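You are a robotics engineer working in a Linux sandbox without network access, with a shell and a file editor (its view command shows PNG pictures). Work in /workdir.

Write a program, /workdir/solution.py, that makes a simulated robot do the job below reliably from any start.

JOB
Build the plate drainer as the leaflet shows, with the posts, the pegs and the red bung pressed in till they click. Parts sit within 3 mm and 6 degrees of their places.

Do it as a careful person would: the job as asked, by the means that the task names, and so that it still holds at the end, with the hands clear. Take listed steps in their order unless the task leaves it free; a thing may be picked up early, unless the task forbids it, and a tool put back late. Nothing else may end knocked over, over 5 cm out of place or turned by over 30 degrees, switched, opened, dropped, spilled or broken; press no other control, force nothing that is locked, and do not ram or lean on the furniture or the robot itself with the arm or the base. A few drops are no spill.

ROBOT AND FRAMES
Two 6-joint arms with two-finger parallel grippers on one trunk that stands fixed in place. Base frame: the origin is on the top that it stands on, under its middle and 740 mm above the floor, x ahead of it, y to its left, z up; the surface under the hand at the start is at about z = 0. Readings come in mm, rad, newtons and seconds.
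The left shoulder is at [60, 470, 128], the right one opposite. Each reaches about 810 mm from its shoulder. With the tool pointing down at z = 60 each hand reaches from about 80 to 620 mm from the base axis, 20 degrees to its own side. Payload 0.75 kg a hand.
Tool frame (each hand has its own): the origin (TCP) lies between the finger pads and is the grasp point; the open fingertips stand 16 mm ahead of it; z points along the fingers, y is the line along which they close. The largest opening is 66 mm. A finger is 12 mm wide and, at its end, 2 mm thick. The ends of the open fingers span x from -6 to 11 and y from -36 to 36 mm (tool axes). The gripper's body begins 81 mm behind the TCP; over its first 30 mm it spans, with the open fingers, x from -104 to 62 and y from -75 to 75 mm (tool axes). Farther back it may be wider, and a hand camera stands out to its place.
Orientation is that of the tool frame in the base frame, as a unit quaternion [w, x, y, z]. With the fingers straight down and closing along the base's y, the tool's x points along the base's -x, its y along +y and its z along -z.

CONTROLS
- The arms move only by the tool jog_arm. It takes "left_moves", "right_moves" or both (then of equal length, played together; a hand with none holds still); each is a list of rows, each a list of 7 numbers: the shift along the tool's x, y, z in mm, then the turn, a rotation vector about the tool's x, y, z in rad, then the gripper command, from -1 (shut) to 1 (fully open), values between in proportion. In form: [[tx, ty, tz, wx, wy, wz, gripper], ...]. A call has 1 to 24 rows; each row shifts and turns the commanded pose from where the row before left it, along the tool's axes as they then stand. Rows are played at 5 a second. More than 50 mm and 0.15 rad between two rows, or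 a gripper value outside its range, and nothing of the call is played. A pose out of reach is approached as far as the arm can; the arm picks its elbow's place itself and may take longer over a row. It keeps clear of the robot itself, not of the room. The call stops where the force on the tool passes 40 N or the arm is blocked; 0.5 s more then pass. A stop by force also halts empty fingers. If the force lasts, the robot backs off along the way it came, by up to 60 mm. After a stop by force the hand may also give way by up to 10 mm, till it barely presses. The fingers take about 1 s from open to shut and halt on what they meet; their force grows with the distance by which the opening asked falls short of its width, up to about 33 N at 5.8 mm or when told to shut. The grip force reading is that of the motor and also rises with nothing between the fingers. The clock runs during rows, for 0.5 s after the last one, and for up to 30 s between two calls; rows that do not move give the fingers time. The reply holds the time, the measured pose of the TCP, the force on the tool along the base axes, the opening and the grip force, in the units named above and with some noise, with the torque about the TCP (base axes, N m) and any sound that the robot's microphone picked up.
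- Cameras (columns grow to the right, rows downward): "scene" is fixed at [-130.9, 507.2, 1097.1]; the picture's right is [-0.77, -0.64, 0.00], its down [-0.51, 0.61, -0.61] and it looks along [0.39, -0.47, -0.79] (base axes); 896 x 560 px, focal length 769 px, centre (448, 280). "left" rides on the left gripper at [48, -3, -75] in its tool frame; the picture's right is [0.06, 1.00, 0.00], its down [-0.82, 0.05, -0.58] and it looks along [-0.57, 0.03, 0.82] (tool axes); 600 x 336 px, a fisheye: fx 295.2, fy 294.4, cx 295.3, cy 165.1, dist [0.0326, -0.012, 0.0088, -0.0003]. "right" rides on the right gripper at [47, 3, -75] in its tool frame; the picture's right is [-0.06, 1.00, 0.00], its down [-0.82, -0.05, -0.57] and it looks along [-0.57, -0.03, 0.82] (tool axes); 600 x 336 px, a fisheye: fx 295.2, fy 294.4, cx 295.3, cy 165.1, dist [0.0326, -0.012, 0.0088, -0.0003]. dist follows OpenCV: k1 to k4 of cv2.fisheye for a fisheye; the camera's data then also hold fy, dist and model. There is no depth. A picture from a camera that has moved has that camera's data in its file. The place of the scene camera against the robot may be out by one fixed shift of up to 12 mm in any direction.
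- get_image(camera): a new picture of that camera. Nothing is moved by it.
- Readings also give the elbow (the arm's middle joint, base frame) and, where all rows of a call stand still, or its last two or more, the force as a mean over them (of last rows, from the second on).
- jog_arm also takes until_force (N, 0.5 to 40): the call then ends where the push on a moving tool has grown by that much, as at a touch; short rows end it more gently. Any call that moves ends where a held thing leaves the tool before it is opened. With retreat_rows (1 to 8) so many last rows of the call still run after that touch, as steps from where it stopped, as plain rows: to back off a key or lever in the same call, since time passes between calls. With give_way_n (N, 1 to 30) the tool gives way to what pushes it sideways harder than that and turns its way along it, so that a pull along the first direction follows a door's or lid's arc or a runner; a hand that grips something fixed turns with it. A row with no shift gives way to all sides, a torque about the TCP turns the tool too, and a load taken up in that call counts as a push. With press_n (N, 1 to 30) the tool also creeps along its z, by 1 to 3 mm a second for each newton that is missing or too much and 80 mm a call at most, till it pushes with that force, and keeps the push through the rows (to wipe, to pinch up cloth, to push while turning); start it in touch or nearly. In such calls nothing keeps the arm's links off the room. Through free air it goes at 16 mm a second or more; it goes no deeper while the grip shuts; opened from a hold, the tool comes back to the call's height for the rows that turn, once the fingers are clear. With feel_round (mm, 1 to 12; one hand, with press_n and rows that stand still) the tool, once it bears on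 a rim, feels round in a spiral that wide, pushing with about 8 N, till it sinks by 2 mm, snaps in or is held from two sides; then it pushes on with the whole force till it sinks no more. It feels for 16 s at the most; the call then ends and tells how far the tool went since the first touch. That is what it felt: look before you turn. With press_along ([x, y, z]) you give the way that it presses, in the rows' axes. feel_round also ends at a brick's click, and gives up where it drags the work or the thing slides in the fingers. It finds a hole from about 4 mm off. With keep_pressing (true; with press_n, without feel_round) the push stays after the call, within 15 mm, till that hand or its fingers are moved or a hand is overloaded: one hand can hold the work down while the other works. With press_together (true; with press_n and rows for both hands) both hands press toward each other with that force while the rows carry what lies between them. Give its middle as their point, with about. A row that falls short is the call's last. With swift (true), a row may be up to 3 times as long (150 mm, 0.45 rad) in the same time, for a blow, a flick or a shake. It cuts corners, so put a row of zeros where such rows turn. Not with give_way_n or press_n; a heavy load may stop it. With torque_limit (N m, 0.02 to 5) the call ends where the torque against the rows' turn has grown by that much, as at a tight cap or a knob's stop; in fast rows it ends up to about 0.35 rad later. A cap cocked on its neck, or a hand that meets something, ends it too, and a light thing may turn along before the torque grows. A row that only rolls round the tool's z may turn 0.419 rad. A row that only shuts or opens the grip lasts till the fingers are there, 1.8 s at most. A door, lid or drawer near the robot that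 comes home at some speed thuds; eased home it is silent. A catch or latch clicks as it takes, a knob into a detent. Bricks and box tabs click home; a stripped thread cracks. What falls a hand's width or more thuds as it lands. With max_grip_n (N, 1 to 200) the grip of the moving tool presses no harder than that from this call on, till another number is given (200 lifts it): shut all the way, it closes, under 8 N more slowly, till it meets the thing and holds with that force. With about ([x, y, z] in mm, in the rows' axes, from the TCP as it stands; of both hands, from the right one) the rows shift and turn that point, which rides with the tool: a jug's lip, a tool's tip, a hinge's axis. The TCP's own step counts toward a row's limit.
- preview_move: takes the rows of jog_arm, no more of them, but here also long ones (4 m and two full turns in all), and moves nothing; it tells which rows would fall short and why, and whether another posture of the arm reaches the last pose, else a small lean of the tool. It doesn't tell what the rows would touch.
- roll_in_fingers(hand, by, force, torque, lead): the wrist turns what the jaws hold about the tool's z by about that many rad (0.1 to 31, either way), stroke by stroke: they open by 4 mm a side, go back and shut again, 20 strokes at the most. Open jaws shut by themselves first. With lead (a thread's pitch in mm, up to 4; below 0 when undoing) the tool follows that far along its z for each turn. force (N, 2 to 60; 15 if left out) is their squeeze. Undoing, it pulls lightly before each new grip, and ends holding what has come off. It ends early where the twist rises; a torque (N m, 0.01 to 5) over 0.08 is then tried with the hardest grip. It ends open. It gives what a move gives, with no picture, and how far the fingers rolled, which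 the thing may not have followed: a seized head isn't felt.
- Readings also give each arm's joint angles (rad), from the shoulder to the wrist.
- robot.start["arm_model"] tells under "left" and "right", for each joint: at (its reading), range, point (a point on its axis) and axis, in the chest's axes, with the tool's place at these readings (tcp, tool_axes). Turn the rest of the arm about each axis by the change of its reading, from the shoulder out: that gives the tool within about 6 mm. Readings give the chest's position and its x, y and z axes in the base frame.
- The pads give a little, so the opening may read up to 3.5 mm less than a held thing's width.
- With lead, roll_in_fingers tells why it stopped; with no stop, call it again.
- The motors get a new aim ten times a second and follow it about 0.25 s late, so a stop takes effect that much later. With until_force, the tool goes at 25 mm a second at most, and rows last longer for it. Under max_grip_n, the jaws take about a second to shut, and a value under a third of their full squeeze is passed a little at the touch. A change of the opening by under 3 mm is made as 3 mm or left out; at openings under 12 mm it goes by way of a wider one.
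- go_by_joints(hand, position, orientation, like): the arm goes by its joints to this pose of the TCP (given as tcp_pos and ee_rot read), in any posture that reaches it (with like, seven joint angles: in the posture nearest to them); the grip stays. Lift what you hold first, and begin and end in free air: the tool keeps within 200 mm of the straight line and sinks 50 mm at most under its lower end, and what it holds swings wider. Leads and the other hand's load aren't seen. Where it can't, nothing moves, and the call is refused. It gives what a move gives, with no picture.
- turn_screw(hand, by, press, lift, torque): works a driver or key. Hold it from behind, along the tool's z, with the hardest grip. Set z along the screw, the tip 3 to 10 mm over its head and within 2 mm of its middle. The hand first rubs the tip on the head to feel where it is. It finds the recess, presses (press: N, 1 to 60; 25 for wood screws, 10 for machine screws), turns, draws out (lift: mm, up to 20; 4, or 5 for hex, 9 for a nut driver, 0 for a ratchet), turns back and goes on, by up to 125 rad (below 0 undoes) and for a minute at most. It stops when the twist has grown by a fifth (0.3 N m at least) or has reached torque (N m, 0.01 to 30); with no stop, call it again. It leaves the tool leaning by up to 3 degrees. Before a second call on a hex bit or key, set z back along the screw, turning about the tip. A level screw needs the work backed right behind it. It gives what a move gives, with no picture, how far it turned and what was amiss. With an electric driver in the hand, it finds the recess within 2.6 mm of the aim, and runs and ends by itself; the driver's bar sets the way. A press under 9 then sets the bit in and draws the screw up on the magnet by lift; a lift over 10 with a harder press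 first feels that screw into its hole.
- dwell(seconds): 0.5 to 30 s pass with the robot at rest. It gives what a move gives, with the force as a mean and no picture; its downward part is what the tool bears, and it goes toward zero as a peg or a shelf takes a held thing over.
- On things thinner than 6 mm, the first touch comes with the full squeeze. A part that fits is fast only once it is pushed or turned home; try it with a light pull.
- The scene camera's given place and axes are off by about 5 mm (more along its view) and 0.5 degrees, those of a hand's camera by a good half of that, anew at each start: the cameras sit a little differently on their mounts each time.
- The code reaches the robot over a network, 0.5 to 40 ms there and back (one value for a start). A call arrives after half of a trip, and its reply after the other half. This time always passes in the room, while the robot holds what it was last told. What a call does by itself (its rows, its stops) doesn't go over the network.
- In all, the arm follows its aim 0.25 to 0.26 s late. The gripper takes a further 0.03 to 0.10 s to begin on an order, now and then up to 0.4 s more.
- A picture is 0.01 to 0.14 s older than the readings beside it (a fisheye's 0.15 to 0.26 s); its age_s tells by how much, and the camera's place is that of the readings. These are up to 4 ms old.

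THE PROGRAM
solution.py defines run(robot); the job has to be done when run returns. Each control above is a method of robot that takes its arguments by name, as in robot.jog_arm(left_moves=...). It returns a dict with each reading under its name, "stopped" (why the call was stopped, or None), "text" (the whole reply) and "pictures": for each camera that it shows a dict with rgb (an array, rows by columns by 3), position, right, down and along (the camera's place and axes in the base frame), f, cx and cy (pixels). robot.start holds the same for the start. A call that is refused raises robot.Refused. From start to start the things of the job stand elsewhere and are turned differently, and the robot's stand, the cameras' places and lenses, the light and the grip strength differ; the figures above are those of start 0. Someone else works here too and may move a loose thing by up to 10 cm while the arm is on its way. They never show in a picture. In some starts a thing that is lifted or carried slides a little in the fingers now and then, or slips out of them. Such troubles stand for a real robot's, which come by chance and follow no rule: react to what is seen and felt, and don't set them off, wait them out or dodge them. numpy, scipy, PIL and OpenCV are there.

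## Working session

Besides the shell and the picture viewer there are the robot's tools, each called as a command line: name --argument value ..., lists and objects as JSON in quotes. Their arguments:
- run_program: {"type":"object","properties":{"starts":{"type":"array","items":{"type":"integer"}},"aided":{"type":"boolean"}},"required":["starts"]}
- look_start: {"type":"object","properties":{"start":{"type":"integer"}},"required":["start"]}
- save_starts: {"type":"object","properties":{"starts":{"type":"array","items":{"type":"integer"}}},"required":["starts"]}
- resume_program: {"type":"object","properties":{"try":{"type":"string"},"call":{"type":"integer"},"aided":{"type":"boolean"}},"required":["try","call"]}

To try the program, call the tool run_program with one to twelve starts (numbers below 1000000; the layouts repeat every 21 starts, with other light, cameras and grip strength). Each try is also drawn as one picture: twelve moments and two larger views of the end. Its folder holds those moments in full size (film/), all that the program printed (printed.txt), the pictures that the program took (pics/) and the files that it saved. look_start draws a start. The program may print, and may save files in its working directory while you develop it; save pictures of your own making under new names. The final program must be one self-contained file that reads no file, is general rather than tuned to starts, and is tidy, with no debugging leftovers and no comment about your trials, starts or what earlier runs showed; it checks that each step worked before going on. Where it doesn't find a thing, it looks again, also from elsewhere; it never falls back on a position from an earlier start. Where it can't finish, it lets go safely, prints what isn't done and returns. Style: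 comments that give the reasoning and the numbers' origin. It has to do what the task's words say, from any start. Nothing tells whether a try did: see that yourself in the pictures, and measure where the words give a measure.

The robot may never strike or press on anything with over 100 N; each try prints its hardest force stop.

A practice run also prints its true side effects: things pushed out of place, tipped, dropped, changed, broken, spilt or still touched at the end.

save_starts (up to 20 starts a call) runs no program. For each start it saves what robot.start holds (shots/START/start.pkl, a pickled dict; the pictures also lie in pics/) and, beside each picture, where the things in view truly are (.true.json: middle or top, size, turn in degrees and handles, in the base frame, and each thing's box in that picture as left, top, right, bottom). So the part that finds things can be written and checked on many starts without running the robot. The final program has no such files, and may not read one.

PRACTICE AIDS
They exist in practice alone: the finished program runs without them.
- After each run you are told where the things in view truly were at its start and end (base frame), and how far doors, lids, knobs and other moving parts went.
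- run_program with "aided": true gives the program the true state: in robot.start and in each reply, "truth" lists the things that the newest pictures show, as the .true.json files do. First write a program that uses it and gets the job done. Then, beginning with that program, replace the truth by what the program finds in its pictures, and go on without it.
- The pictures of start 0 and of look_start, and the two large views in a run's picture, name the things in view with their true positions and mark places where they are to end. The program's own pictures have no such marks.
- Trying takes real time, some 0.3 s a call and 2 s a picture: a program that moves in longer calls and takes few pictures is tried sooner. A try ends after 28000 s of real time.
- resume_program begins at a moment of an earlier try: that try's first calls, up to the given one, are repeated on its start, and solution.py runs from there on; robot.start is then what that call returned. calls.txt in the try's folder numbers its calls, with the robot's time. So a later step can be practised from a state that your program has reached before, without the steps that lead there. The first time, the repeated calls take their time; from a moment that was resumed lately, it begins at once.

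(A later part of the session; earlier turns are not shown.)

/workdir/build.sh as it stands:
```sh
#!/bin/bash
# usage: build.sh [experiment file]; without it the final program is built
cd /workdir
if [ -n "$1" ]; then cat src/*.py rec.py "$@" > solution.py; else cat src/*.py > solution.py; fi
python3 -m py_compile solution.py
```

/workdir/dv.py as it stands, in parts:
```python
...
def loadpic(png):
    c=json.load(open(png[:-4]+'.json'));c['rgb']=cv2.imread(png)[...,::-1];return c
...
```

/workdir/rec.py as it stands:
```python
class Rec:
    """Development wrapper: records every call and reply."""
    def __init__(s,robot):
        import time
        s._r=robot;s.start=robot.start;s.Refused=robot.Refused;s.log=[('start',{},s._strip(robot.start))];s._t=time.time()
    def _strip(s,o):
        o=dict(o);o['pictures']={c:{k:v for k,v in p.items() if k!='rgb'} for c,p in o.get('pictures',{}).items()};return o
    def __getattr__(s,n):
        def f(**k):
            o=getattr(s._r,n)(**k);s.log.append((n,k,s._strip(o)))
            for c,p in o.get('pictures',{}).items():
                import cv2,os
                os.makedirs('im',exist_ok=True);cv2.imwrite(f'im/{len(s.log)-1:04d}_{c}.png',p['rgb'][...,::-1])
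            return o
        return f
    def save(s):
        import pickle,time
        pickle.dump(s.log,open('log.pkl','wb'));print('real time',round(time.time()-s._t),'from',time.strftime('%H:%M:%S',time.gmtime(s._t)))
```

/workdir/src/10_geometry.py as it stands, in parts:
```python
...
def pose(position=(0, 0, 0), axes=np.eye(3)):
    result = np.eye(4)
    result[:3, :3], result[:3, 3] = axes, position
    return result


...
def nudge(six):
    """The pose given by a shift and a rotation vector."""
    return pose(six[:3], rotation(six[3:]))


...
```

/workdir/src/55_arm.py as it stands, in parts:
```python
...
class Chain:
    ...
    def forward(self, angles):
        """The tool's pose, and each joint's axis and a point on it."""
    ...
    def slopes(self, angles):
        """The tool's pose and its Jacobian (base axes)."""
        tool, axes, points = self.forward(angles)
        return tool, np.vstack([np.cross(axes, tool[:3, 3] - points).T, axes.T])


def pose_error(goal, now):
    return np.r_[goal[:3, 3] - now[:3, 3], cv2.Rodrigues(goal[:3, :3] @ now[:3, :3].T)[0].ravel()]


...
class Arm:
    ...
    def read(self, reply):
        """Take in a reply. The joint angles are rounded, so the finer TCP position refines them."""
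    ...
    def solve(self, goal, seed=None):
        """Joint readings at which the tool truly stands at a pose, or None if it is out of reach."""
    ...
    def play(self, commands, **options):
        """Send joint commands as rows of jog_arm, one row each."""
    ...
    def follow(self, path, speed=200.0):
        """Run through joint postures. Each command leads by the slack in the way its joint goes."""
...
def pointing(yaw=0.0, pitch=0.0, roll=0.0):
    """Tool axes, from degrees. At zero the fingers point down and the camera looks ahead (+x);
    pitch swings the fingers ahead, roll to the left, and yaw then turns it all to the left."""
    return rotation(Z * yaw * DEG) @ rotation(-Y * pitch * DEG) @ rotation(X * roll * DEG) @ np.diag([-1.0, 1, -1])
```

run_program --starts '[0,1,14]' --aided true

```text
start 0: the program ran to its end; ended at 201 s after 115 calls; force stops 0; side effects: none; picture: runs/007_start0/film.png
truly, at the start (base frame, mm): drainer base middle [411.0, -190.0, 16.0], turned -86.0 degrees; plate hoop middle [358.0, 160.0, 52.0], turned -92.0 degrees; plate hoop middle [357.0, 130.0, 52.0], turned -92.0 degrees; plate hoop middle [356.0, 100.0, 52.0], turned -92.0 degrees; plate hoop middle [355.0, 70.0, 52.0], turned -92.0 degrees; plate hoop middle [354.0, 40.0, 52.0], turned -92.0 degrees; plate hoop middle [353.0, 10.0, 52.0], turned -92.0 degrees; spoon caddy middle [456.0, -456.0, 43.0], turned -56.0 degrees; caddy divider middle [359.0, 190.0, 81.0], turned -2.0 degrees; long rail middle [153.0, -71.0, 5.0], turned 76.0 degrees; short rail middle [383.0, 251.0, 5.0], turned -6.0 degrees; long rail middle [226.0, -340.0, 5.0], turned -90.0 degrees; short rail middle [476.0, 90.0, 5.0], turned -91.0 degrees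; drain bung middle [625.0, 110.0, 13.0], turned -159.0 degrees; corner post middle [279.0, -411.0, 60.0], turned -65.0 degrees; corner post middle [298.0, -452.0, 60.0], turned -65.0 degrees
truly, at the end (base frame, mm): drainer base middle [411.0, -190.0, 16.0], turned -86.0 degrees; plate hoop middle [358.0, 160.0, 52.0], turned -92.0 degrees; plate hoop middle [357.0, 130.0, 52.0], turned -92.0 degrees; plate hoop middle [356.0, 100.0, 52.0], turned -92.0 degrees; plate hoop middle [355.0, 70.0, 52.0], turned -92.0 degrees; plate hoop middle [354.0, 40.0, 52.0], turned -92.0 degrees; plate hoop middle [353.0, 10.0, 52.0], turned -92.0 degrees; spoon caddy middle [456.0, -456.0, 43.0], turned -56.0 degrees; caddy divider middle [359.0, 190.0, 81.0], turned -2.0 degrees; long rail middle [153.0, -71.0, 5.0], turned 76.0 degrees; short rail middle [383.0, 251.0, 5.0], turned -6.0 degrees; long rail middle [226.0, -340.0, 5.0], turned -90.0 degrees; short rail middle [476.0, 90.0, 5.0], turned -91.0 degrees; drain bung middle [625.0, 110.0, 13.0], turned -159.0 degrees; corner post middle [279.0, -411.0, 60.0], turned -65.0 degrees; corner post middle [298.0, -452.0, 60.0], turned -65.0 degrees
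 -0.96  0.37] [-0.03  0.04  0.07] [0.64 0.7  0.64] True
the right arm stopped in row 15 (right hand): the arm was blocked; the commanded pose is now the measured one
  miss [-1.06  0.22 -1.27] [0.45 0.04 0.29] right 69 sup 0.79 63 [-0.21  0.2   0.24] [0.04 0.02 0.01] [0.7  0.75 0.73] None
  miss [-1.08 -0.56 -0.15] [-0.17  0.34  0.11] right 71 sup 0.56 568 [-0.64 -1.17 -1.33] [-0.04 -0.15  0.16] [0.74 0.76 0.82] True
  miss [-0.42  1.23 -0.97] [-0.   -0.09  0.11] right 73 sup 0.76 739 [ 0.32  0.09 -0.91] [-0.05 -0.09 -0.05] [0.65 0.81 0.72] True
the right arm stopped in row 24 (right hand): the arm was blocked (upper arm on something outside); the commanded pose is now the measured one
  miss [ 2.22 -2.59 -2.45] [ 0.12  0.08 -0.48] right 76 sup 0.66 739 [-0.33  0.14 -0.27] [-0.01  0.06 -0.02] [0.76 0.68 0.63] True
  miss [-2.85  0.86  0.29] [ 0.21  0.18 -0.04] right 78 sup 0.00 0 [0. 0. 0.] [0. 0. 0.] [0.63 0.65 0.68] None
  miss [-0.56 -0.35  0.75] [-0.    0.07  0.32] right 80 sup 0.65 7 [-0.05  0.72  0.88] [ 0.08 -0.06  0.04] [0.59 0.67 0.67] None
  miss [ 3.15 -1.86  1.3 ] [-1.06 -0.36 -0.02] right 82 sup 0.75 462 [0.27 0.04 0.12] [ 0.02 -0.02  0.02] [0.61 0.58 0.62] True
  miss [ 1.2   0.16 -1.68] [ 0.08 -0.02 -0.42] right 84 sup 0.73 216 [-0.35  0.22 -0.25] [-0.    0.   -0.02] [0.67 0.49 0.61] True
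  miss [-0.71 -0.43 -0.49] [-0.05  0.36  0.07] right 86 sup 0.66 725 [-0.54 -0.04  0.14] [0.03 0.03 0.06] [0.57 0.46 0.51] True
  miss [-0.32 -1.55  3.8 ] [ 0.19 -0.51 -0.36] right 88 sup 0.82 180 [-0.16  1.04  0.67] [ 0.15 -0.01  0.06] [0.67 0.64 0.46] True
  miss [ 0.82  1.69 -0.13] [-0.19  0.12  0.15] right 90 sup 0.81 264 [-0.55 -0.14  0.27] [-0.01  0.07  0.01] [0.59 0.67 0.48] True
  miss [ 1.14 -2.99  0.25] [0.39 0.3  0.04] [-0.95  0.96  2.08] [-0.24  1.14  0.12] [-1.49 -1.84 -3.  ] [2.06 1.46 2.35] [-0.54  1.26 -0.11] [ 1.98 11.95  4.8   1.5   1.86  2.7 ]
  miss [ 1.28 -2.23  0.28] [-0.54 -0.05 -0.03] [0.62 0.56 0.7 ] [-0.24  0.39 -1.83] [ 0.05 -1.26  0.62] [ 0.96  0.59 -0.75] [-0.49  0.71  1.23] [1.62 9.79 4.69 2.16 1.8  2.7 ]
  miss [-1.11 -1.71  0.24] [0.15 0.41 0.25] [-1.99  0.45  0.74] [0.23 0.82 6.15] [-1.25 -0.49 -1.8 ] [1.09 0.22 0.71] [1.28 0.38 0.17] [ 1.5  11.13  3.6   1.5   4.5   2.93]
  miss [ 3.27  1.02 -2.86] [-0.49  0.3  -0.6 ] [2.07 1.32 2.17] [-0.49 -0.25  0.09] [-0.83 -1.18 -0.14] [ 1.27  0.44 -0.09] [-0.75 -0.88 -0.26] [ 1.5  11.25  5.33  1.52  1.87  3.53]
  miss [-3.6   2.91 -2.64] [-0.19  1.    0.54] real time 301 from 12:36:48

start 1: the program ran to its end; ended at 201 s after 115 calls; force stops 3, the hardest at 45 N; side effects: none; picture: runs/007_start1/film.png
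truly, at the start (base frame, mm): drainer base middle [404.0, -223.0, 16.0], turned -90.0 degrees; plate hoop middle [401.0, 131.0, 52.0], turned -110.0 degrees; plate hoop middle [391.0, 103.0, 52.0], turned -110.0 degrees; plate hoop middle [381.0, 75.0, 52.0], turned -110.0 degrees; plate hoop middle [370.0, 47.0, 52.0], turned -110.0 degrees; plate hoop middle [360.0, 19.0, 52.0], turned -110.0 degrees; plate hoop middle [350.0, -10.0, 52.0], turned -110.0 degrees; spoon caddy middle [451.0, -516.0, 43.0], turned -106.0 degrees; caddy divider middle [411.0, 160.0, 81.0], turned -20.0 degrees; long rail middle [135.0, -191.0, 5.0], turned 56.0 degrees; short rail middle [248.0, 49.0, 5.0], turned -95.0 degrees; long rail middle [316.0, -603.0, 5.0], turned -9.0 degrees; short rail middle [500.0, 77.0, 5.0], turned -88.0 degrees; drain bung middle [575.0, 170.0, 13.0], turned -70.0 degrees; corner post middle [206.0, -451.0, 60.0], turned -57.0 degrees; corner post middle [230.0, -489.0, 60.0], turned -57.0 degrees
truly, at the end (base frame, mm): drainer base middle [404.0, -223.0, 16.0], turned -90.0 degrees; plate hoop middle [401.0, 131.0, 52.0], turned -110.0 degrees; plate hoop middle [391.0, 103.0, 52.0], turned -110.0 degrees; plate hoop middle [381.0, 75.0, 52.0], turned -110.0 degrees; plate hoop middle [370.0, 47.0, 52.0], turned -110.0 degrees; plate hoop middle [360.0, 19.0, 52.0], turned -110.0 degrees; plate hoop middle [350.0, -10.0, 52.0], turned -110.0 degrees; spoon caddy middle [451.0, -516.0, 43.0], turned -106.0 degrees; caddy divider middle [411.0, 160.0, 81.0], turned -20.0 degrees; long rail middle [135.0, -191.0, 5.0], turned 56.0 degrees; short rail middle [248.0, 49.0, 5.0], turned -95.0 degrees; long rail middle [316.0, -603.0, 5.0],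 turned -9.0 degrees; short rail middle [500.0, 77.0, 5.0], turned -88.0 degrees; drain bung middle [575.0, 170.0, 13.0], turned -70.0 degrees; corner post middle [206.0, -451.0, 60.0], turned -57.0 degrees; corner post middle [230.0, -489.0, 60.0], turned -57.0 degrees
 2.86  2.02] [ 1.06 -0.64  0.48] right 71 sup 0.83 110 [-0.28 -0.46 -0.48] [-0.09  0.02  0.02] [0.77 0.77 0.89] True
  miss [-0.47  1.11 -8.73] [ 1.9   0.41 -0.41] right 74 sup 0.49 702 [ 0.57  0.55 -0.74] [ 0.   -0.14 -0.04] [0.86 0.93 1.59] None
  miss [2.9  0.19 3.95] [-0.   -1.39  0.15] right 76 sup 0.74 635 [-0.49 -0.8  -0.3 ] [-0.07  0.03  0.07] [0.68 0.82 0.84] True
the right arm stopped in row 22 (right hand): the arm was blocked (upper arm on something outside); the commanded pose is now the measured one
  miss [-0.17  0.98 -0.52] [ 0.46  0.11 -0.3 ] right 79 sup 0.64 920 [-0.06 -0.72 -0.53] [-0.08  0.07 -0.05] [0.77 0.62 0.61] True
  miss [-0.02  0.75  0.37] [ 0.21 -0.08 -0.12] right 81 sup 0.79 91 [ 0.38  0.   -0.09] [-0.01 -0.02 -0.03] [0.71 0.53 0.57] None
  miss [-0.86 -2.79  2.36] [ 0.18 -0.07  0.23] right 83 sup 0.64 290 [ 0.53 -1.2  -2.34] [-0.33 -0.05 -0.03] [0.63 0.54 0.55] True
the right arm stopped in row 21 (right hand): the force on the tool passed its limit at 40 N (the readings are from after the stop); the commanded pose is now the measured one
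the right arm stopped in row 10 (right hand): the force on the tool passed its limit at 45 N (the readings are from after the stop); the commanded pose is now the measured one
the right arm stopped in row 9 (right hand): the force on the tool passed its limit at 44 N (the readings are from after the stop); the commanded pose is now the measured one
  miss [ 0.32 -1.83  7.66] [ 1.54 -0.67 -0.34] right 88 sup 0.80 197 [-0.15  0.49  0.22] [ 0.07  0.04 -0.03] [0.69 0.64 0.46] True
  miss [ 0.16  1.   -6.04] [0.66 0.84 0.27] right 90 sup 0.78 178 [-0.46 -0.32  0.19] [-0.03  0.06  0.04] [0.6  0.68 0.49] True
  miss [4.43 1.82 6.8 ] [ 0.1  -1.19 -0.07] [-0.67  0.93  1.71] [-1.21  0.31 -0.17] [-1.1   1.45  0.25] [-0.04  1.18  0.17] [ 0.81 -1.05 -0.3 ] [ 2.5  11.46  5.65  1.94  1.8   3.01]
  miss [-3.52  1.02 -4.09] [ 0.08  0.63 -0.27] [0.23 0.15 0.9 ] [ 0.69 -0.22  0.53] [-0.21 -1.18 -2.37] [1.13 0.44 1.1 ] [1.8  0.82 2.76] [ 2.44 10.34  5.46  2.    1.8   2.97]
  miss [ 3.08 -4.38  5.5 ] [ 0.12 -0.47 -0.73] [-1.88  3.14  5.6 ] [ 0.23 -1.64 -2.82] [ 2.42 -0.26 -1.63] [ 1.28  1.31 -0.54] [-0.02  0.41 -0.36] [ 1.5  12.41  6.02  2.02  2.55  2.7 ]
  miss [-5.56  1.45 -5.14] [-0.02  0.73  0.21] [ 0.08 -0.98 -0.83] [ 0.34 -0.73  0.56] [ 1.01 -0.51  0.48] [ 0.21 -0.45 -0.32] [-0.52  0.51 -0.5 ] [ 1.5  12.41  5.9   2.02  2.26  2.74]
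  miss [ 2.09  2.7  -3.23] [-0.26  0.23 -0.42] real time 299 from 12:36:50

start 14: the program ran to its end; ended at 190 s after 111 calls; force stops 0; side effects: none; picture: runs/007_start14/film.png
truly, at the start (base frame, mm): drainer base middle [419.0, -181.0, 16.0], turned -92.0 degrees; plate hoop middle [333.0, 195.0, 52.0], turned -89.0 degrees; plate hoop middle [333.0, 165.0, 52.0], turned -89.0 degrees; plate hoop middle [334.0, 135.0, 52.0], turned -89.0 degrees; plate hoop middle [335.0, 105.0, 52.0], turned -89.0 degrees; plate hoop middle [336.0, 75.0, 52.0], turned -89.0 degrees; plate hoop middle [336.0, 45.0, 52.0], turned -89.0 degrees; spoon caddy middle [509.0, -481.0, 43.0], turned -71.0 degrees; caddy divider middle [332.0, 225.0, 81.0], turned 1.0 degrees; long rail middle [166.0, -92.0, 5.0], turned -114.0 degrees; short rail middle [455.0, 87.0, 5.0], turned -90.0 degrees; long rail middle [181.0, -388.0, 5.0], turned -89.0 degrees; short rail middle [539.0, 151.0, 5.0], turned -112.0 degrees; drain bung middle [147.0, 142.0, 13.0], turned 5.0 degrees; corner post middle [366.0, -428.0, 60.0], turned -127.0 degrees; corner post middle [339.0, -463.0, 60.0], turned -127.0 degrees
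truly, at the end (base frame, mm): drainer base middle [419.0, -181.0, 16.0], turned -92.0 degrees; plate hoop middle [333.0, 195.0, 52.0], turned -89.0 degrees; plate hoop middle [333.0, 165.0, 52.0], turned -89.0 degrees; plate hoop middle [334.0, 135.0, 52.0], turned -89.0 degrees; plate hoop middle [335.0, 105.0, 52.0], turned -89.0 degrees; plate hoop middle [336.0, 75.0, 52.0], turned -89.0 degrees; plate hoop middle [336.0, 45.0, 52.0], turned -89.0 degrees; spoon caddy middle [509.0, -481.0, 43.0], turned -71.0 degrees; caddy divider middle [332.0, 225.0, 81.0], turned 1.0 degrees; long rail middle [166.0, -92.0, 5.0], turned -114.0 degrees; short rail middle [455.0, 87.0, 5.0], turned -90.0 degrees; long rail middle [181.0, -388.0, 5.0], turned -89.0 degrees; short rail middle [539.0, 151.0, 5.0], turned -112.0 degrees; drain bung middle [147.0, 142.0, 13.0], turned 5.0 degrees; corner post middle [366.0, -428.0, 60.0], turned -127.0 degrees; corner post middle [339.0, -463.0, 60.0], turned -127.0 degrees
p 0.83 112 [ 0.64  0.09 -0.56] [ 0.02 -0.11 -0.  ] [0.66 0.78 0.71] True
  miss [-2.82  2.38  3.89] [1.09 0.4  0.64] right 69 sup 0.76 595 [ 1.13 -0.42 -1.07] [-0.12 -0.15 -0.1 ] [0.61 0.73 0.62] True
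the right arm stopped in row 15 (right hand): the arm was blocked; the commanded pose is now the measured one
  miss [-2.03  1.59  0.25] [0.65 0.49 0.33] right 73 sup 0.00 0 [0. 0. 0.] [0. 0. 0.] [0.64 0.79 0.64] None
  miss [-1.99 -0.96 -0.69] [-0.14  0.74 -0.2 ] right 75 sup 0.68 667 [ 0.63  0.36 -0.43] [-0.01 -0.06 -0.02] [0.7  0.77 0.79] True
  miss [-0.34  0.79 -3.86] [0.32 0.04 0.49] right 77 sup 0.73 567 [ 0.63 -0.34 -1.26] [ 0.   -0.17  0.06] [0.66 0.83 0.71] True
  miss [-0.07  1.86  1.66] [ 0.66 -0.18  0.13] right 80 sup 0.81 276 [-0.01 -0.02 -0.07] [ 0.01 -0.01  0.01] [0.58 0.67 0.57] True
  miss [-0.59  0.92  4.23] [ 0.63  0.26 -0.2 ] right 82 sup 0.70 876 [-0.74 -0.83 -1.43] [-0.17  0.09  0.02] [0.73 0.64 0.59] True
  miss [-3.94  1.53  1.54] [ 0.35  0.09 -0.1 ] right 84 sup 0.81 44 [ 0.73 -1.6  -1.89] [-0.23 -0.03 -0.03] [0.62 0.59 0.61] None
  miss [0.83 0.79 2.02] [ 0.14 -0.02  0.18] right 86 sup 0.63 114 [-0.11 -0.75 -1.34] [-0.13  0.05 -0.01] [0.58 0.59 0.61] True
the right arm stopped in row 17 (right hand): the arm was blocked; the commanded pose is now the measured one
the right arm stopped in row 5 (right hand): the arm was blocked (upper arm on something outside); the commanded pose is now the measured one
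the right arm stopped in row 3 (right hand): the arm was blocked (upper arm on something outside); the commanded pose is now the measured one
the right arm stopped in row 3 (right hand): the arm was blocked (upper arm on something outside); the commanded pose is now the measured one
  miss [2.83 0.82 4.96] [-0.19 -1.34 -0.25] right 92 sup 0.81 386 [-0.52  0.87  0.65] [ 0.1   0.07 -0.04] [0.59 0.7  0.51] True
  miss [ 2.71 -5.73  0.03] [-0.27  0.99 -0.36] [-2.98  2.23 -1.53] [0.91 0.44 1.51] [0.84 0.59 0.7 ] [-0.12  0.   -0.49] [-0.04  0.22 -0.27] [ 1.5  11.5   4.78  2.55  1.8   3.58]
  miss [ 0.89  0.36 -4.07] [-0.43  0.13 -0.02] [-0.24  0.15  0.11] [0.19 0.05 2.07] [-0.2   0.1  -1.41] [0.25 0.3  2.54] [-0.77  0.16 -1.16] [1.5  9.39 4.87 1.7  1.91 2.81]
  out of reach right [502.13 -50.62 120.  ]
  miss [0.06 0.12 1.49] [-0.14  0.21 -0.07] [-0.1   0.99  1.15] [0.39 0.18 0.61] [0.17 0.06 0.42] [0.17 0.06 0.34] [-1.28  0.31  0.08] [1.5  9.39 4.67 1.5  2.58 2.9 ]
  miss [ 0.27  3.39 -3.17] [-0.85  0.91 -0.1 ] real time 286 from 12:36:49
```

```bash
cd /workdir && cat >> dv.py <<'E'
def nominal_ik(chain,goal,q):
    q=q.copy()
    for _ in range(30):
        t,J=chain.slopes(q);e=pose_error(goal,t)
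        if abs(e).max()<1e-6:break
        q+=np.linalg.lstsq(J,e,rcond=None)[0]
    return q
def fake_robot(run):
    log=pickle.load(open(run+'/log.pkl','rb'))
    class Fake:
        start=dict(log[0][2]);start['pictures']={s:loadpic(f'{run}/pics/000_{s}.png') for s in('left','right')}
        def get_image(s,camera):return {'pictures':{camera:s.pic}}
    return Fake(),log
def joint_log(run,side):
    """per jog call: index, rows' joint commands, measured angles, reply"""
    rob,log=fake_robot(run);A=Arm(rob,side);cmd=A.angles.copy();out=[]
    for i,(n,k,o) in enumerate(log):
        if n!='jog_arm' or side+'_moves' not in k:continue
        T=A.chain.forward(cmd)[0];cs=[]
        for r in k[side+'_moves']:
            T=T@nudge(np.array(r[:6]));cmd=nominal_ik(A.chain,T,cmd);cs.append(cmd)
        A.read(o);out.append((i,np.array(cs),A.angles.copy(),o,k))
        if o['stopped']:cmd=A.angles.copy()
    return out
E
cat > t3.py <<'E'
from dv import *
for run in('runs/007_start0','runs/007_start1','runs/007_start14'):
    J=joint_log(run,'right')
    for i,cs,q,o,k in J:
        if o['stopped']:print(i,o['stopped'][:70],q,o['right_tcp_pos'],o['right_elbow'],o['right_contact_force'])
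    print('min shoulder ok',sorted((round(q[1],2),round(q[2],2),round(q[0],2)) for i,cs,q,o,k in J if not o['stopped'])[:6])
    pc=None
    for i,cs,q,o,k in J[-25:-1]:
        if pc is not None:print(i,len(cs),'dc',np.clip((cs[-1]-pc)*1e3,-99,99).round(1),'dq',np.clip((q-pq)*1e3,-99,99).round(1),'lag',((cs[-1]-q)*1e3).round(1))
        pc,pq=cs[-1],q
E
python3 t3.py
```

```text
66 stopped in row 15 (right hand): the arm was blocked; the commanded pos [-0.43 -0.25  2.04  0.55  1.61 -2.07] [314.3, -469.9, 202.8] [45.9, -464.0, 433.0] [-3.7, 1.1, -3.4]
74 stopped in row 24 (right hand): the arm was blocked (upper arm on some [ 0.5  -0.49  2.17 -0.18  1.43  0.81] [266.2, -396.7, 191.5] [-17.0, -512.0, 421.0] [-0.2, 0.0, -3.8]
min shoulder ok [(np.float64(-0.91), np.float64(2.61), np.float64(-0.47)), (np.float64(-0.41), np.float64(2.34), np.float64(0.61)), (np.float64(-0.39), np.float64(2.37), np.float64(-0.0)), (np.float64(-0.38), np.float64(2.14), np.float64(0.51)), (np.float64(-0.37), np.float64(1.77), np.float64(0.26)), (np.float64(-0.35), np.float64(2.07), np.float64(0.26))]
92 2 dc [-14.9 -29.8  10.1  16.5  -6.  -23.7] dq [-14.2  -3.8  12.5  15.5  -9.8 -21.7] lag [ -6.1 -20.1  19.1  -6.3 -12.   -2.5]
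93 2 dc [  8.   -3.  -14.4  -7.8   9.8  13.9] dq [ 3.5 -3.3 -1.8 -7.   6.8  7.6] lag [ -1.6 -19.8   6.5  -7.1  -9.    3.8]
94 2 dc [ 0.8 -0.  -0.6  6.  -8.  -7.4] dq [ 1.5 -0.3 -9.4  0.6 -1.2 -2.2] lag [ -2.3 -19.5  15.2  -1.8 -15.8  -1.3]
95 2 dc [-4.  24.2 20.9  2.4 -1.7  7.9] dq [-1.2 -0.4 17.9  8.1 -3.7  3.2] lag [ -5.    5.1  18.2  -7.6 -13.9   3.3]
96 2 dc [  0.    1.  -18.6  -8.8   6.5  -7.4] dq [ -0.2   0.3  -8.6 -10.8   4.7  -3.4] lag [ -4.8   5.8   8.2  -5.6 -12.1  -0.7]
97 13 dc [-99. -99.  99.  99. -99. -99.] dq [-99. -99.  99.  99. -99. -99.] lag [ -4.4   7.7  14.1 -13.7 -10.9   2.7]
98 2 dc [ -6.8   1.8 -13.4 -14.2   8.7   8.9] dq [-4.3  4.3 -4.5 -9.9  9.9  6. ] lag [ -6.9   5.1   5.2 -17.9 -12.2   5.6]
99 2 dc [  5.  -26.4  10.1  -1.1  -8.6  -8.1] dq [ 1.6 -8.2  0.4 -4.5 -3.6 -6.1] lag [ -3.5 -13.   15.  -14.6 -17.1   3.6]
100 2 dc [-0.  27.9 -0.   6.7 -1.5  8.9] dq [ 2.3  6.9  1.9  6.2 -6.7  8.9] lag [ -5.8   7.9  13.1 -14.1 -11.9   3.6]
101 2 dc [ -3.6 -23.   -9.   -5.9   9.4 -10.8] dq [ -5.3  -4.8  -0.7   1.5  10.6 -13.8] lag [ -4.2 -10.3   4.8 -21.5 -13.1   6.6]
102 2 dc [ 5.8 24.3 -0.8 -4.3 -8.9 13.7] dq [ 2.   7.4 -0.6 -8.  -7.1 13.9] lag [ -0.4   6.5   4.6 -17.8 -14.9   6.3]
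103 12 dc [ 99.   99.  -99.  -69.4  99.   99. ] dq [ 99.   99.  -99.  -77.5  99.   99. ] lag [ -3.8  -4.7  24.6  -9.7 -17.   -0.6]
104 2 dc [ -6.6 -31.   29.7  12.4  -9.4 -12.2] dq [-6.   0.6  0.   7.3  4.5 -4.6] lag [ -4.4 -36.3  54.3  -4.6 -30.9  -8.1]
105 2 dc [  5.6 -12.   20.4   0.8 -10.4  -2.2] dq [-0.1 -3.1 22.8  7.  -9.2 -4.9] lag [  1.3 -45.2  52.  -10.8 -32.1  -5.4]
106 2 dc [  2.7  -8.7 -11.5 -10.8  -0.9   8.7] dq [  3.4  -0.8 -23.3 -11.2   9.1   3.3] lag [  0.6 -53.   63.8 -10.4 -42.1   0. ]
107 2 dc [ -3.7  -7.8  27.7   8.  -10.1  -6.5] dq [ -0.2 -17.   40.2   6.3 -21.3  -0.4] lag [ -3.  -43.9  51.3  -8.7 -30.9  -6.1]
108 2 dc [ -0.   31.2 -26.4  -4.4  17.7  -0. ] dq [ 0.2 -0.2 -1.5 -0.6  2.5  0. ] lag [ -3.2 -12.5  26.4 -12.5 -15.7  -6.1]
109 9 dc [-99.  -99.   99.   62.2 -99.  -99. ] dq [-99.  -99.   99.   67.8 -99.  -99. ] lag [  2.    5.8  15.2 -18.1 -16.7   9.9]
110 2 dc [  2.   18.3 -25.6 -11.6  17.1  21.8] dq [  2.8  16.   -7.9 -11.8   4.8  16.1] lag [  1.2   8.   -2.4 -17.8  -4.4  15.5]
111 2 dc [ -3.8   2.2 -10.4   6.3   3.3  -0. ] dq [ -0.    6.2 -16.6   1.2   9.1   7.7] lag [ -2.5   4.1   3.7 -12.7 -10.2   7.8]
112 2 dc [ -0.7 -26.2  16.4   2.1 -14.8  -6. ] dq [  0.   -3.1   5.    4.1 -10.7  -2.9] lag [ -3.3 -19.   15.1 -14.7 -14.2   4.7]
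113 2 dc [-0.8 -0.8  1.1 -5.  12.5 -5. ] dq [-0.5 -1.1  0.3 -1.9 12.9 -7. ] lag [ -3.6 -18.8  15.9 -17.8 -14.6   6.7]
114 2 dc [  0.    0.    0.8  -0.  -13.1   9.2] dq [ -0.1   0.4   0.3   2.1 -12.6   2.7] lag [ -3.5 -19.2  16.4 -19.9 -15.1  13.1]
68 stopped in row 14 (right hand): the arm was blocked (forearm on someth [-0.66 -0.36  2.13  0.35  1.77 -2.11] [234.2, -521.0, 197.2] [20.1, -438.8, 429.9] [1.3, 0.9, 0.5]
77 stopped in row 22 (right hand): the arm was blocked (upper arm on some [ 0.65 -0.74  2.28 -0.27  1.65  0.74] [197.5, -432.3, 205.4] [-65.0, -566.2, 389.9] [-0.9, -0.6, -4.1]
84 stopped in row 21 (right hand): the force on the tool passed its limit [-0.33 -0.15  1.84 -0.06  1.62 -0.37] [317.5, -571.9, 199.6] [74.0, -475.0, 434.0] [-5.5, 1.5, -3.8]
85 stopped in row 10 (right hand): the force on the tool passed its limit [-0.64 -0.39  2.04  0.14  1.7  -1.92] [235.3, -566.6, 211.0] [11.0, -434.0, 428.0] [-4.3, 2.5, -2.8]
86 stopped in row 9 (right hand): the force on the tool passed its limit  [-0.82 -0.66  2.26  0.19  1.5  -1.41] [203.8, -568.0, 197.0] [-33.9, -368.9, 401.0] [-2.8, 1.3, -3.3]
min shoulder ok [(np.float64(-1.02), np.float64(2.6), np.float64(-1.42)), (np.float64(-1.02), np.float64(2.61), np.float64(-1.42)), (np.float64(-0.49), np.float64(2.1), np.float64(0.08)), (np.float64(-0.49), np.float64(2.4), np.float64(0.62)), (np.float64(-0.43), np.float64(2.18), np.float64(0.95)), (np.float64(-0.4), np.float64(2.27), np.float64(1.01))]
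92 2 dc [  1.8 -27.3 -28.2 -17.8  11.9  10.2] dq [ -0.7   0.6 -18.4 -17.4   9.5   2.8] lag [ -4.4 -30.2 -10.6   9.3  -5.1   5.3]
93 2 dc [ 2.5 -4.9 13.5  0.  -8.4  7.3] dq [-0.  -5.1  2.3 -0.1 -6.5  6.9] lag [ -1.9 -30.    0.6   9.4  -7.    5.8]
94 2 dc [ 2.5 -0.   0.  -0.   7.   0. ] dq [-0.1 -0.4  1.8 -3.7  2.1  3.9] lag [  0.7 -29.6  -1.2  13.1  -2.    1.9]
95 2 dc [  2.6  23.1 -11.4   4.6   0.9  -8.6] dq [ 0.3 -0.3 -0.3  5.2  2.9 -4.8] lag [  3.1  -6.2 -12.3  12.6  -4.   -1.9]
96 2 dc [ 2.4  0.9 -1.6 -6.2 -6.3  9.9] dq [ 5.9 -0.4 -0.4 -3.8 -4.9  9.9] lag [ -0.5  -4.9 -13.5  10.1  -5.4  -1.9]
97 13 dc [-99. -99.  99.  99. -99. -99.] dq [-99.  -99.   99.   99.  -93.8 -99. ] lag [  0.2  -1.4   8.9  18.9 -10.6  -0.5]
98 2 dc [10.2  3.6 11.1  4.9 -5.2 13.4] dq [ 5.4  4.2 14.   4.3 -9.  11.1] lag [ 5.  -1.9  6.  19.4 -6.8  1.7]
99 2 dc [  0.    0.  -14.2  -0.    7.4  -9.2] dq [ 1.6  2.  -4.1 -0.2  8.2 -2. ] lag [ 3.4 -4.  -4.  19.6 -7.7 -5.5]
100 2 dc [ -5.2 -23.5  12.2   0.5  -8.   -1.7] dq [  0.6 -10.6   1.4   3.   -6.4  -3.1] lag [ -2.4 -16.8   6.7  17.2  -9.3  -4.1]
101 2 dc [-2.4 28.4  0.  -6.1  5.7  7.3] dq [-2.6  7.3  4.5 -1.8  0.2  1.4] lag [-2.2  4.2  2.2 12.9 -3.8  1.8]
102 2 dc [  0.    0.7 -10.9  -0.    1.8   0. ] dq [-0.3  6.8 -1.5 -0.5  5.3  1.5] lag [-1.9 -1.8 -7.1 13.4 -7.2  0.3]
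103 12 dc [ 99.   99.  -99.  -76.2  99.   99. ] dq [ 99.  99. -99. -71.  99.  99.] lag [ -4.8 -13.3  -3.7   8.1  -6.6   7.1]
104 2 dc [-12.4 -32.2  14.4  -4.8   0.    5.2] dq [-12.4  -3.    5.3  -8.7   1.7   9.9] lag [ -4.8 -42.5   5.3  11.9  -8.3   2.3]
105 2 dc [  8.3  -8.5 -12.4   7.9  -3.  -10.7] dq [  7.3 -16.    3.6   3.8 -10.9  -4.8] lag [ -3.8 -35.  -10.6  16.1  -0.4  -3.5]
106 2 dc [-5.4 30.7 -5.5 -0.  13.4  0. ] dq [-0.2 -0.7  3.8  2.6  9.2 -4.8] lag [ -9.1  -3.6 -19.9  13.4   3.7   1.3]
107 2 dc [-2.2  8.1 -9.1 -4.  -0.   6. ] dq [-3.4  2.8 -1.9  0.2  2.8  0.3] lag [ -7.9   1.7 -27.2   9.2   0.9   7.1]
108 2 dc [ 4.2  5.4 -7.4 -2.8 -3.2  4.6] dq [  0.1   6.3 -10.6  -1.2   2.1   6.9] lag [ -3.8   0.8 -24.    7.5  -4.4   4.8]
109 10 dc [-99. -99.  99.  66. -99. -99.] dq [-99. -99.  99.  57. -99. -99.] lag [ -0.4  -0.2   6.6  16.6 -10.1  -0.2]
110 2 dc [  9.1 -25.8  18.6   5.   -5.7   0. ] dq [ 8.  -0.4 14.6  5.5 -1.3 -1.5] lag [  0.7 -25.6  10.6  16.1 -14.6   1.3]
111 2 dc [-4.9 -0.6  4.   0.  -4.4  5.8] dq [-0.1 -0.9  6.6 -0.3 -8.5  4.7] lag [ -4.1 -25.3   8.   16.4 -10.5   2.4]
112 2 dc [ -1.8  -0.  -14.7   0.    9.2  -8.2] dq [ 0.  -0.  -0.6  0.1  4.6  0. ] lag [ -5.9 -25.3  -6.1  16.3  -5.9  -5.9]
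113 2 dc [-1.9  0.  -2.  -0.   0.  -2.8] dq [-1.1  0.1 -2.8  0.6  0.8 -2.6] lag [ -6.7 -25.4  -5.4  15.7  -6.7  -6.2]
114 2 dc [-0.8  0.  12.6 -4.5 -5.4  0. ] dq [-2.4 -0.9  0.9 -0.5 -2.7 -2.6] lag [ -5.1 -24.5   6.3  11.6  -9.4  -3.6]
70 stopped in row 15 (right hand): the arm was blocked; the commanded pos [-0.31 -0.03  1.82  0.51  1.53 -2.02] [388.5, -474.2, 191.6] [109.1, -486.0, 429.1] [-4.6, 0.9, -4.0]
87 stopped in row 17 (right hand): the arm was blocked; the commanded pos [ 0.51 -0.55  2.12  0.11  1.66  0.52] [203.4, -365.7, 216.4] [-32.0, -522.0, 414.9] [-2.9, -2.2, -3.0]
88 stopped in row 5 (right hand): the arm was blocked (upper arm on somet [ 0.51 -0.55  2.13  0.12  1.57  0.23] [214.7, -355.4, 212.5] [-32.0, -522.0, 414.9] [-0.9, -4.6, -1.5]
89 stopped in row 3 (right hand): the arm was blocked (upper arm on somet [ 0.52 -0.54  2.13  0.1   1.55  0.33] [219.8, -356.2, 211.2] [-30.9, -521.8, 416.0] [4.1, 0.9, -0.3]
90 stopped in row 3 (right hand): the arm was blocked (upper arm on somet [ 0.56 -0.51  2.11  0.03  1.52  0.43] [234.4, -353.0, 210.4] [-20.0, -521.1, 418.8] [5.1, 2.9, 2.1]
min shoulder ok [(np.float64(-0.62), np.float64(2.48), np.float64(-0.37)), (np.float64(-0.42), np.float64(2.12), np.float64(0.43)), (np.float64(-0.41), np.float64(2.34), np.float64(0.72)), (np.float64(-0.4), np.float64(2.19), np.float64(0.43)), (np.float64(-0.36), np.float64(1.75), np.float64(0.27)), (np.float64(-0.35), np.float64(2.07), np.float64(0.28))]
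87 18 dc [-99. -99.  99.  99.  99. -99.] dq [-99. -99.  99.  99.  99. -99.] lag [-74.7 -73.3 166.1  31.1 -60.6 -58.7]
88 17 dc [ 99.  99.  99.  99. -99. -99.] dq [  1.8  -0.1  11.6  14.7 -87.1 -99. ] lag [  324.1   177.6   438.1   163.   -827.9 -1095. ]
89 9 dc [ 99.   39.8 -49.5 -99.   73.7  99. ] dq [  6.4   3.3   0.2 -21.6 -19.5  99. ] lag [ 611.3  214.   388.4 -227.3 -734.8  587.1]
90 7 dc [-52.5  99.  -99.  -99.   99.   99. ] dq [ 44.2  33.2 -21.8 -69.  -37.8  99. ] lag [ 514.6  326.4 -251.7 -654.2 -362.2  849.5]
91 8 dc [-99. -99.  99.  99. -99. -99.] dq [-99.   99.  -41.4  99.  -99.  -99. ] lag [  5.5   8.  -13.1 -14.2 -18.1   8.1]
93 10 dc [ 99.  99. -99. -99.  99.  99.] dq [ 99.  99. -99. -99.  99.  99.] lag [-6.2  7.2 -2.  -4.7 -2.7  1.4]
94 2 dc [-21.3 -23.7 -12.9  19.5  21.4 -24.7] dq [-23.6  -0.9  -6.2  14.2  22.7 -16.6] lag [ -3.9 -15.6  -8.7   0.7  -4.   -6.7]
95 2 dc [ 10.3   0.   15.9   0.  -11.1   9.6] dq [  8.3  -0.5  11.7   0.2 -12.1   4.5] lag [ -1.8 -15.1  -4.5   0.5  -3.   -1.6]
96 2 dc [ -3.9  23.  -14.9  -0.    8.4 -11.3] dq [ -0.7  -0.1  -3.    1.2   4.9 -11.1] lag [ -5.1   8.  -16.4  -0.7   0.5  -1.8]
97 2 dc [-0.   0.8 -3.4 -4.8  0.  13. ] dq [-0.9  1.8 -7.1  0.5  4.8  1.7] lag [ -4.2   7.  -12.7  -6.   -4.4   9.5]
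98 2 dc [  2.8 -24.1  13.3  -1.5  -3.7   5.8] dq [-0.1  0.2  0.3 -0.1  0.6  5.3] lag [ -1.3 -17.2   0.3  -7.4  -8.6  10. ]
99 13 dc [-99.  -99.   99.   83.2 -99.  -99. ] dq [-99.  -99.   99.   85.4 -99.  -99. ] lag [  2.2  19.2   1.   -9.7 -17.4  10. ]
100 2 dc [  3.5  13.5   0.7 -12.4  -8.8  14.3] dq [  4.6  12.3   2.7 -11.  -12.8  18.3] lag [  1.1  20.4  -1.  -11.  -13.4   6. ]
101 2 dc [ -4.2   1.2 -11.6   7.8   7.6 -16.6] dq [ -1.8   6.3   0.3   5.4   0.  -13.8] lag [ -1.3  15.4 -12.9  -8.7  -5.8   3.2]
102 2 dc [  3.6 -28.   -2.3  -5.2   4.    8.1] dq [  0.2 -10.2  -1.7  -2.1   3.3   1.9] lag [  2.1  -2.5 -13.5 -11.8  -5.1   9.3]
103 2 dc [ 0.  26.6 -0.  -0.   0.7  0.7] dq [ 0.1 13.2 -0.3  0.2  0.5  0.1] lag [  2.1  10.9 -13.2 -12.1  -4.8  10. ]
104 2 dc [ -0.  -27.1   0.    0.    0.    0.6] dq [ 0.3 -8.9 -3.8 -3.2  3.4  3.5] lag [ 1.8 -7.3 -9.4 -8.8 -8.3  7.1]
105 11 dc [-39.5  99.  -99.    7.2  99.  -44.3] dq [-40.4  99.  -99.    8.1  99.  -41.4] lag [  2.7  12.5 -11.1  -9.7   2.    4.2]
106 2 dc [  0.    1.  -17.1  -4.7  14.5   8.4] dq [-0.2  4.2 -8.8 -4.7 14.2  2.2] lag [  2.9   9.3 -19.5  -9.7   2.3  10.5]
107 2 dc [  0.5 -22.   10.7   6.5  -7.1   0. ] dq [ 0.3 -0.7 -0.8  4.8  1.7 -0.3] lag [  3.2 -11.9  -8.   -8.   -6.5  10.7]
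108 2 dc [ 0.  -2.5  2.2 -4.3 -5.2  0.6] dq [ 0.1 -0.3 -0.1 -0.1 -1.1 -0.2] lag [  3.1 -14.2  -5.8 -12.1 -10.5  11.5]
109 2 dc [-0.  -2.2  2.2 -1.2 -4.1  1. ] dq [-0.  -0.2 -0.   0.   0.1  0. ] lag [  3.1 -16.2  -3.5 -13.3 -14.7  12.4]
110 2 dc [-0.  -2.1  2.3 -1.2 -4.1  1. ] dq [ 1.1 -0.2 -0.2 -7.8 -5.8  4.8] lag [  2.  -18.1  -1.   -6.7 -13.    8.6]
```

View /workdir/runs/007_start14/film.png

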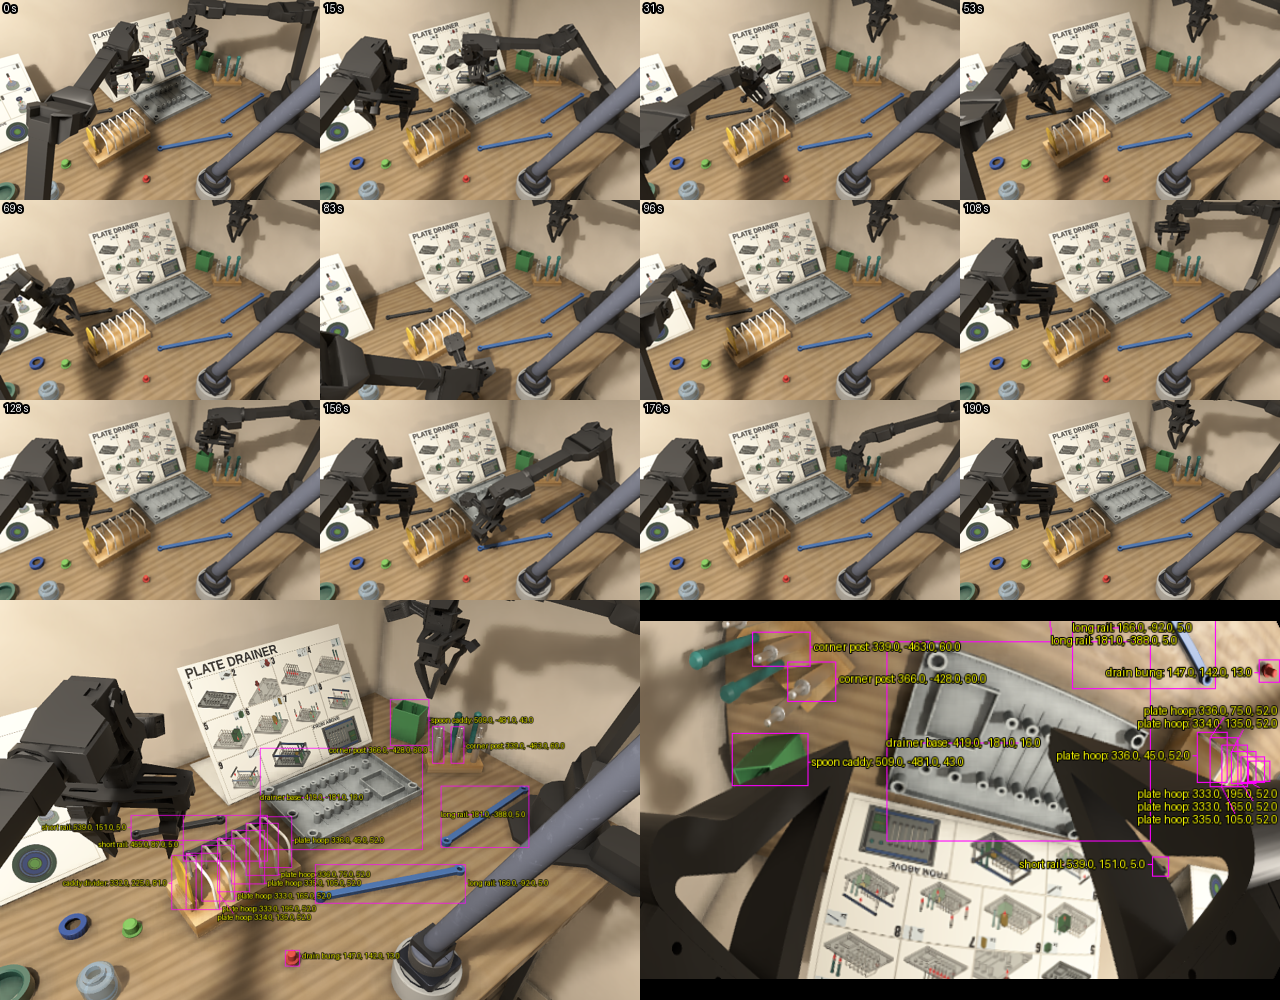

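```bash
cd /workdir && cat > e2.py <<'E'
import os
def run(robot):
    robot=Rec(robot)
    np.set_printoptions(suppress=True,linewidth=200,precision=2)
    try: go(robot)
    finally: robot.save()
def go(robot):
    n=int(os.getcwd().split('start')[-1])
    L,R=Arm(robot,'left'),Arm(robot,'right')
    L.follow([L.solve(pose((250,280,260),pointing(-40)))])
    p=[(380,-220,170),(440,-80,170)][n//3]
    R.follow([R.solve(pose(p,pointing(40,10)))]);print(R.angles)
    for j in [(0,3),(1,4),(2,5)][n%3]:
        st=[1,2.5,1.5,1.2,1.2,1.5][j]*1e-3
        for sg in(1,-1):
            for k in range(22):
                c=R.command.copy();c[j]+=sg*st
                R.play([c]*3)
        c=R.command.copy();c[j]+=0.05;R.play([c]);R.play([c]*2);R.play([c]*2);R.play([c]*10)
E
./build.sh e2.py
```

```text
(no output)
```

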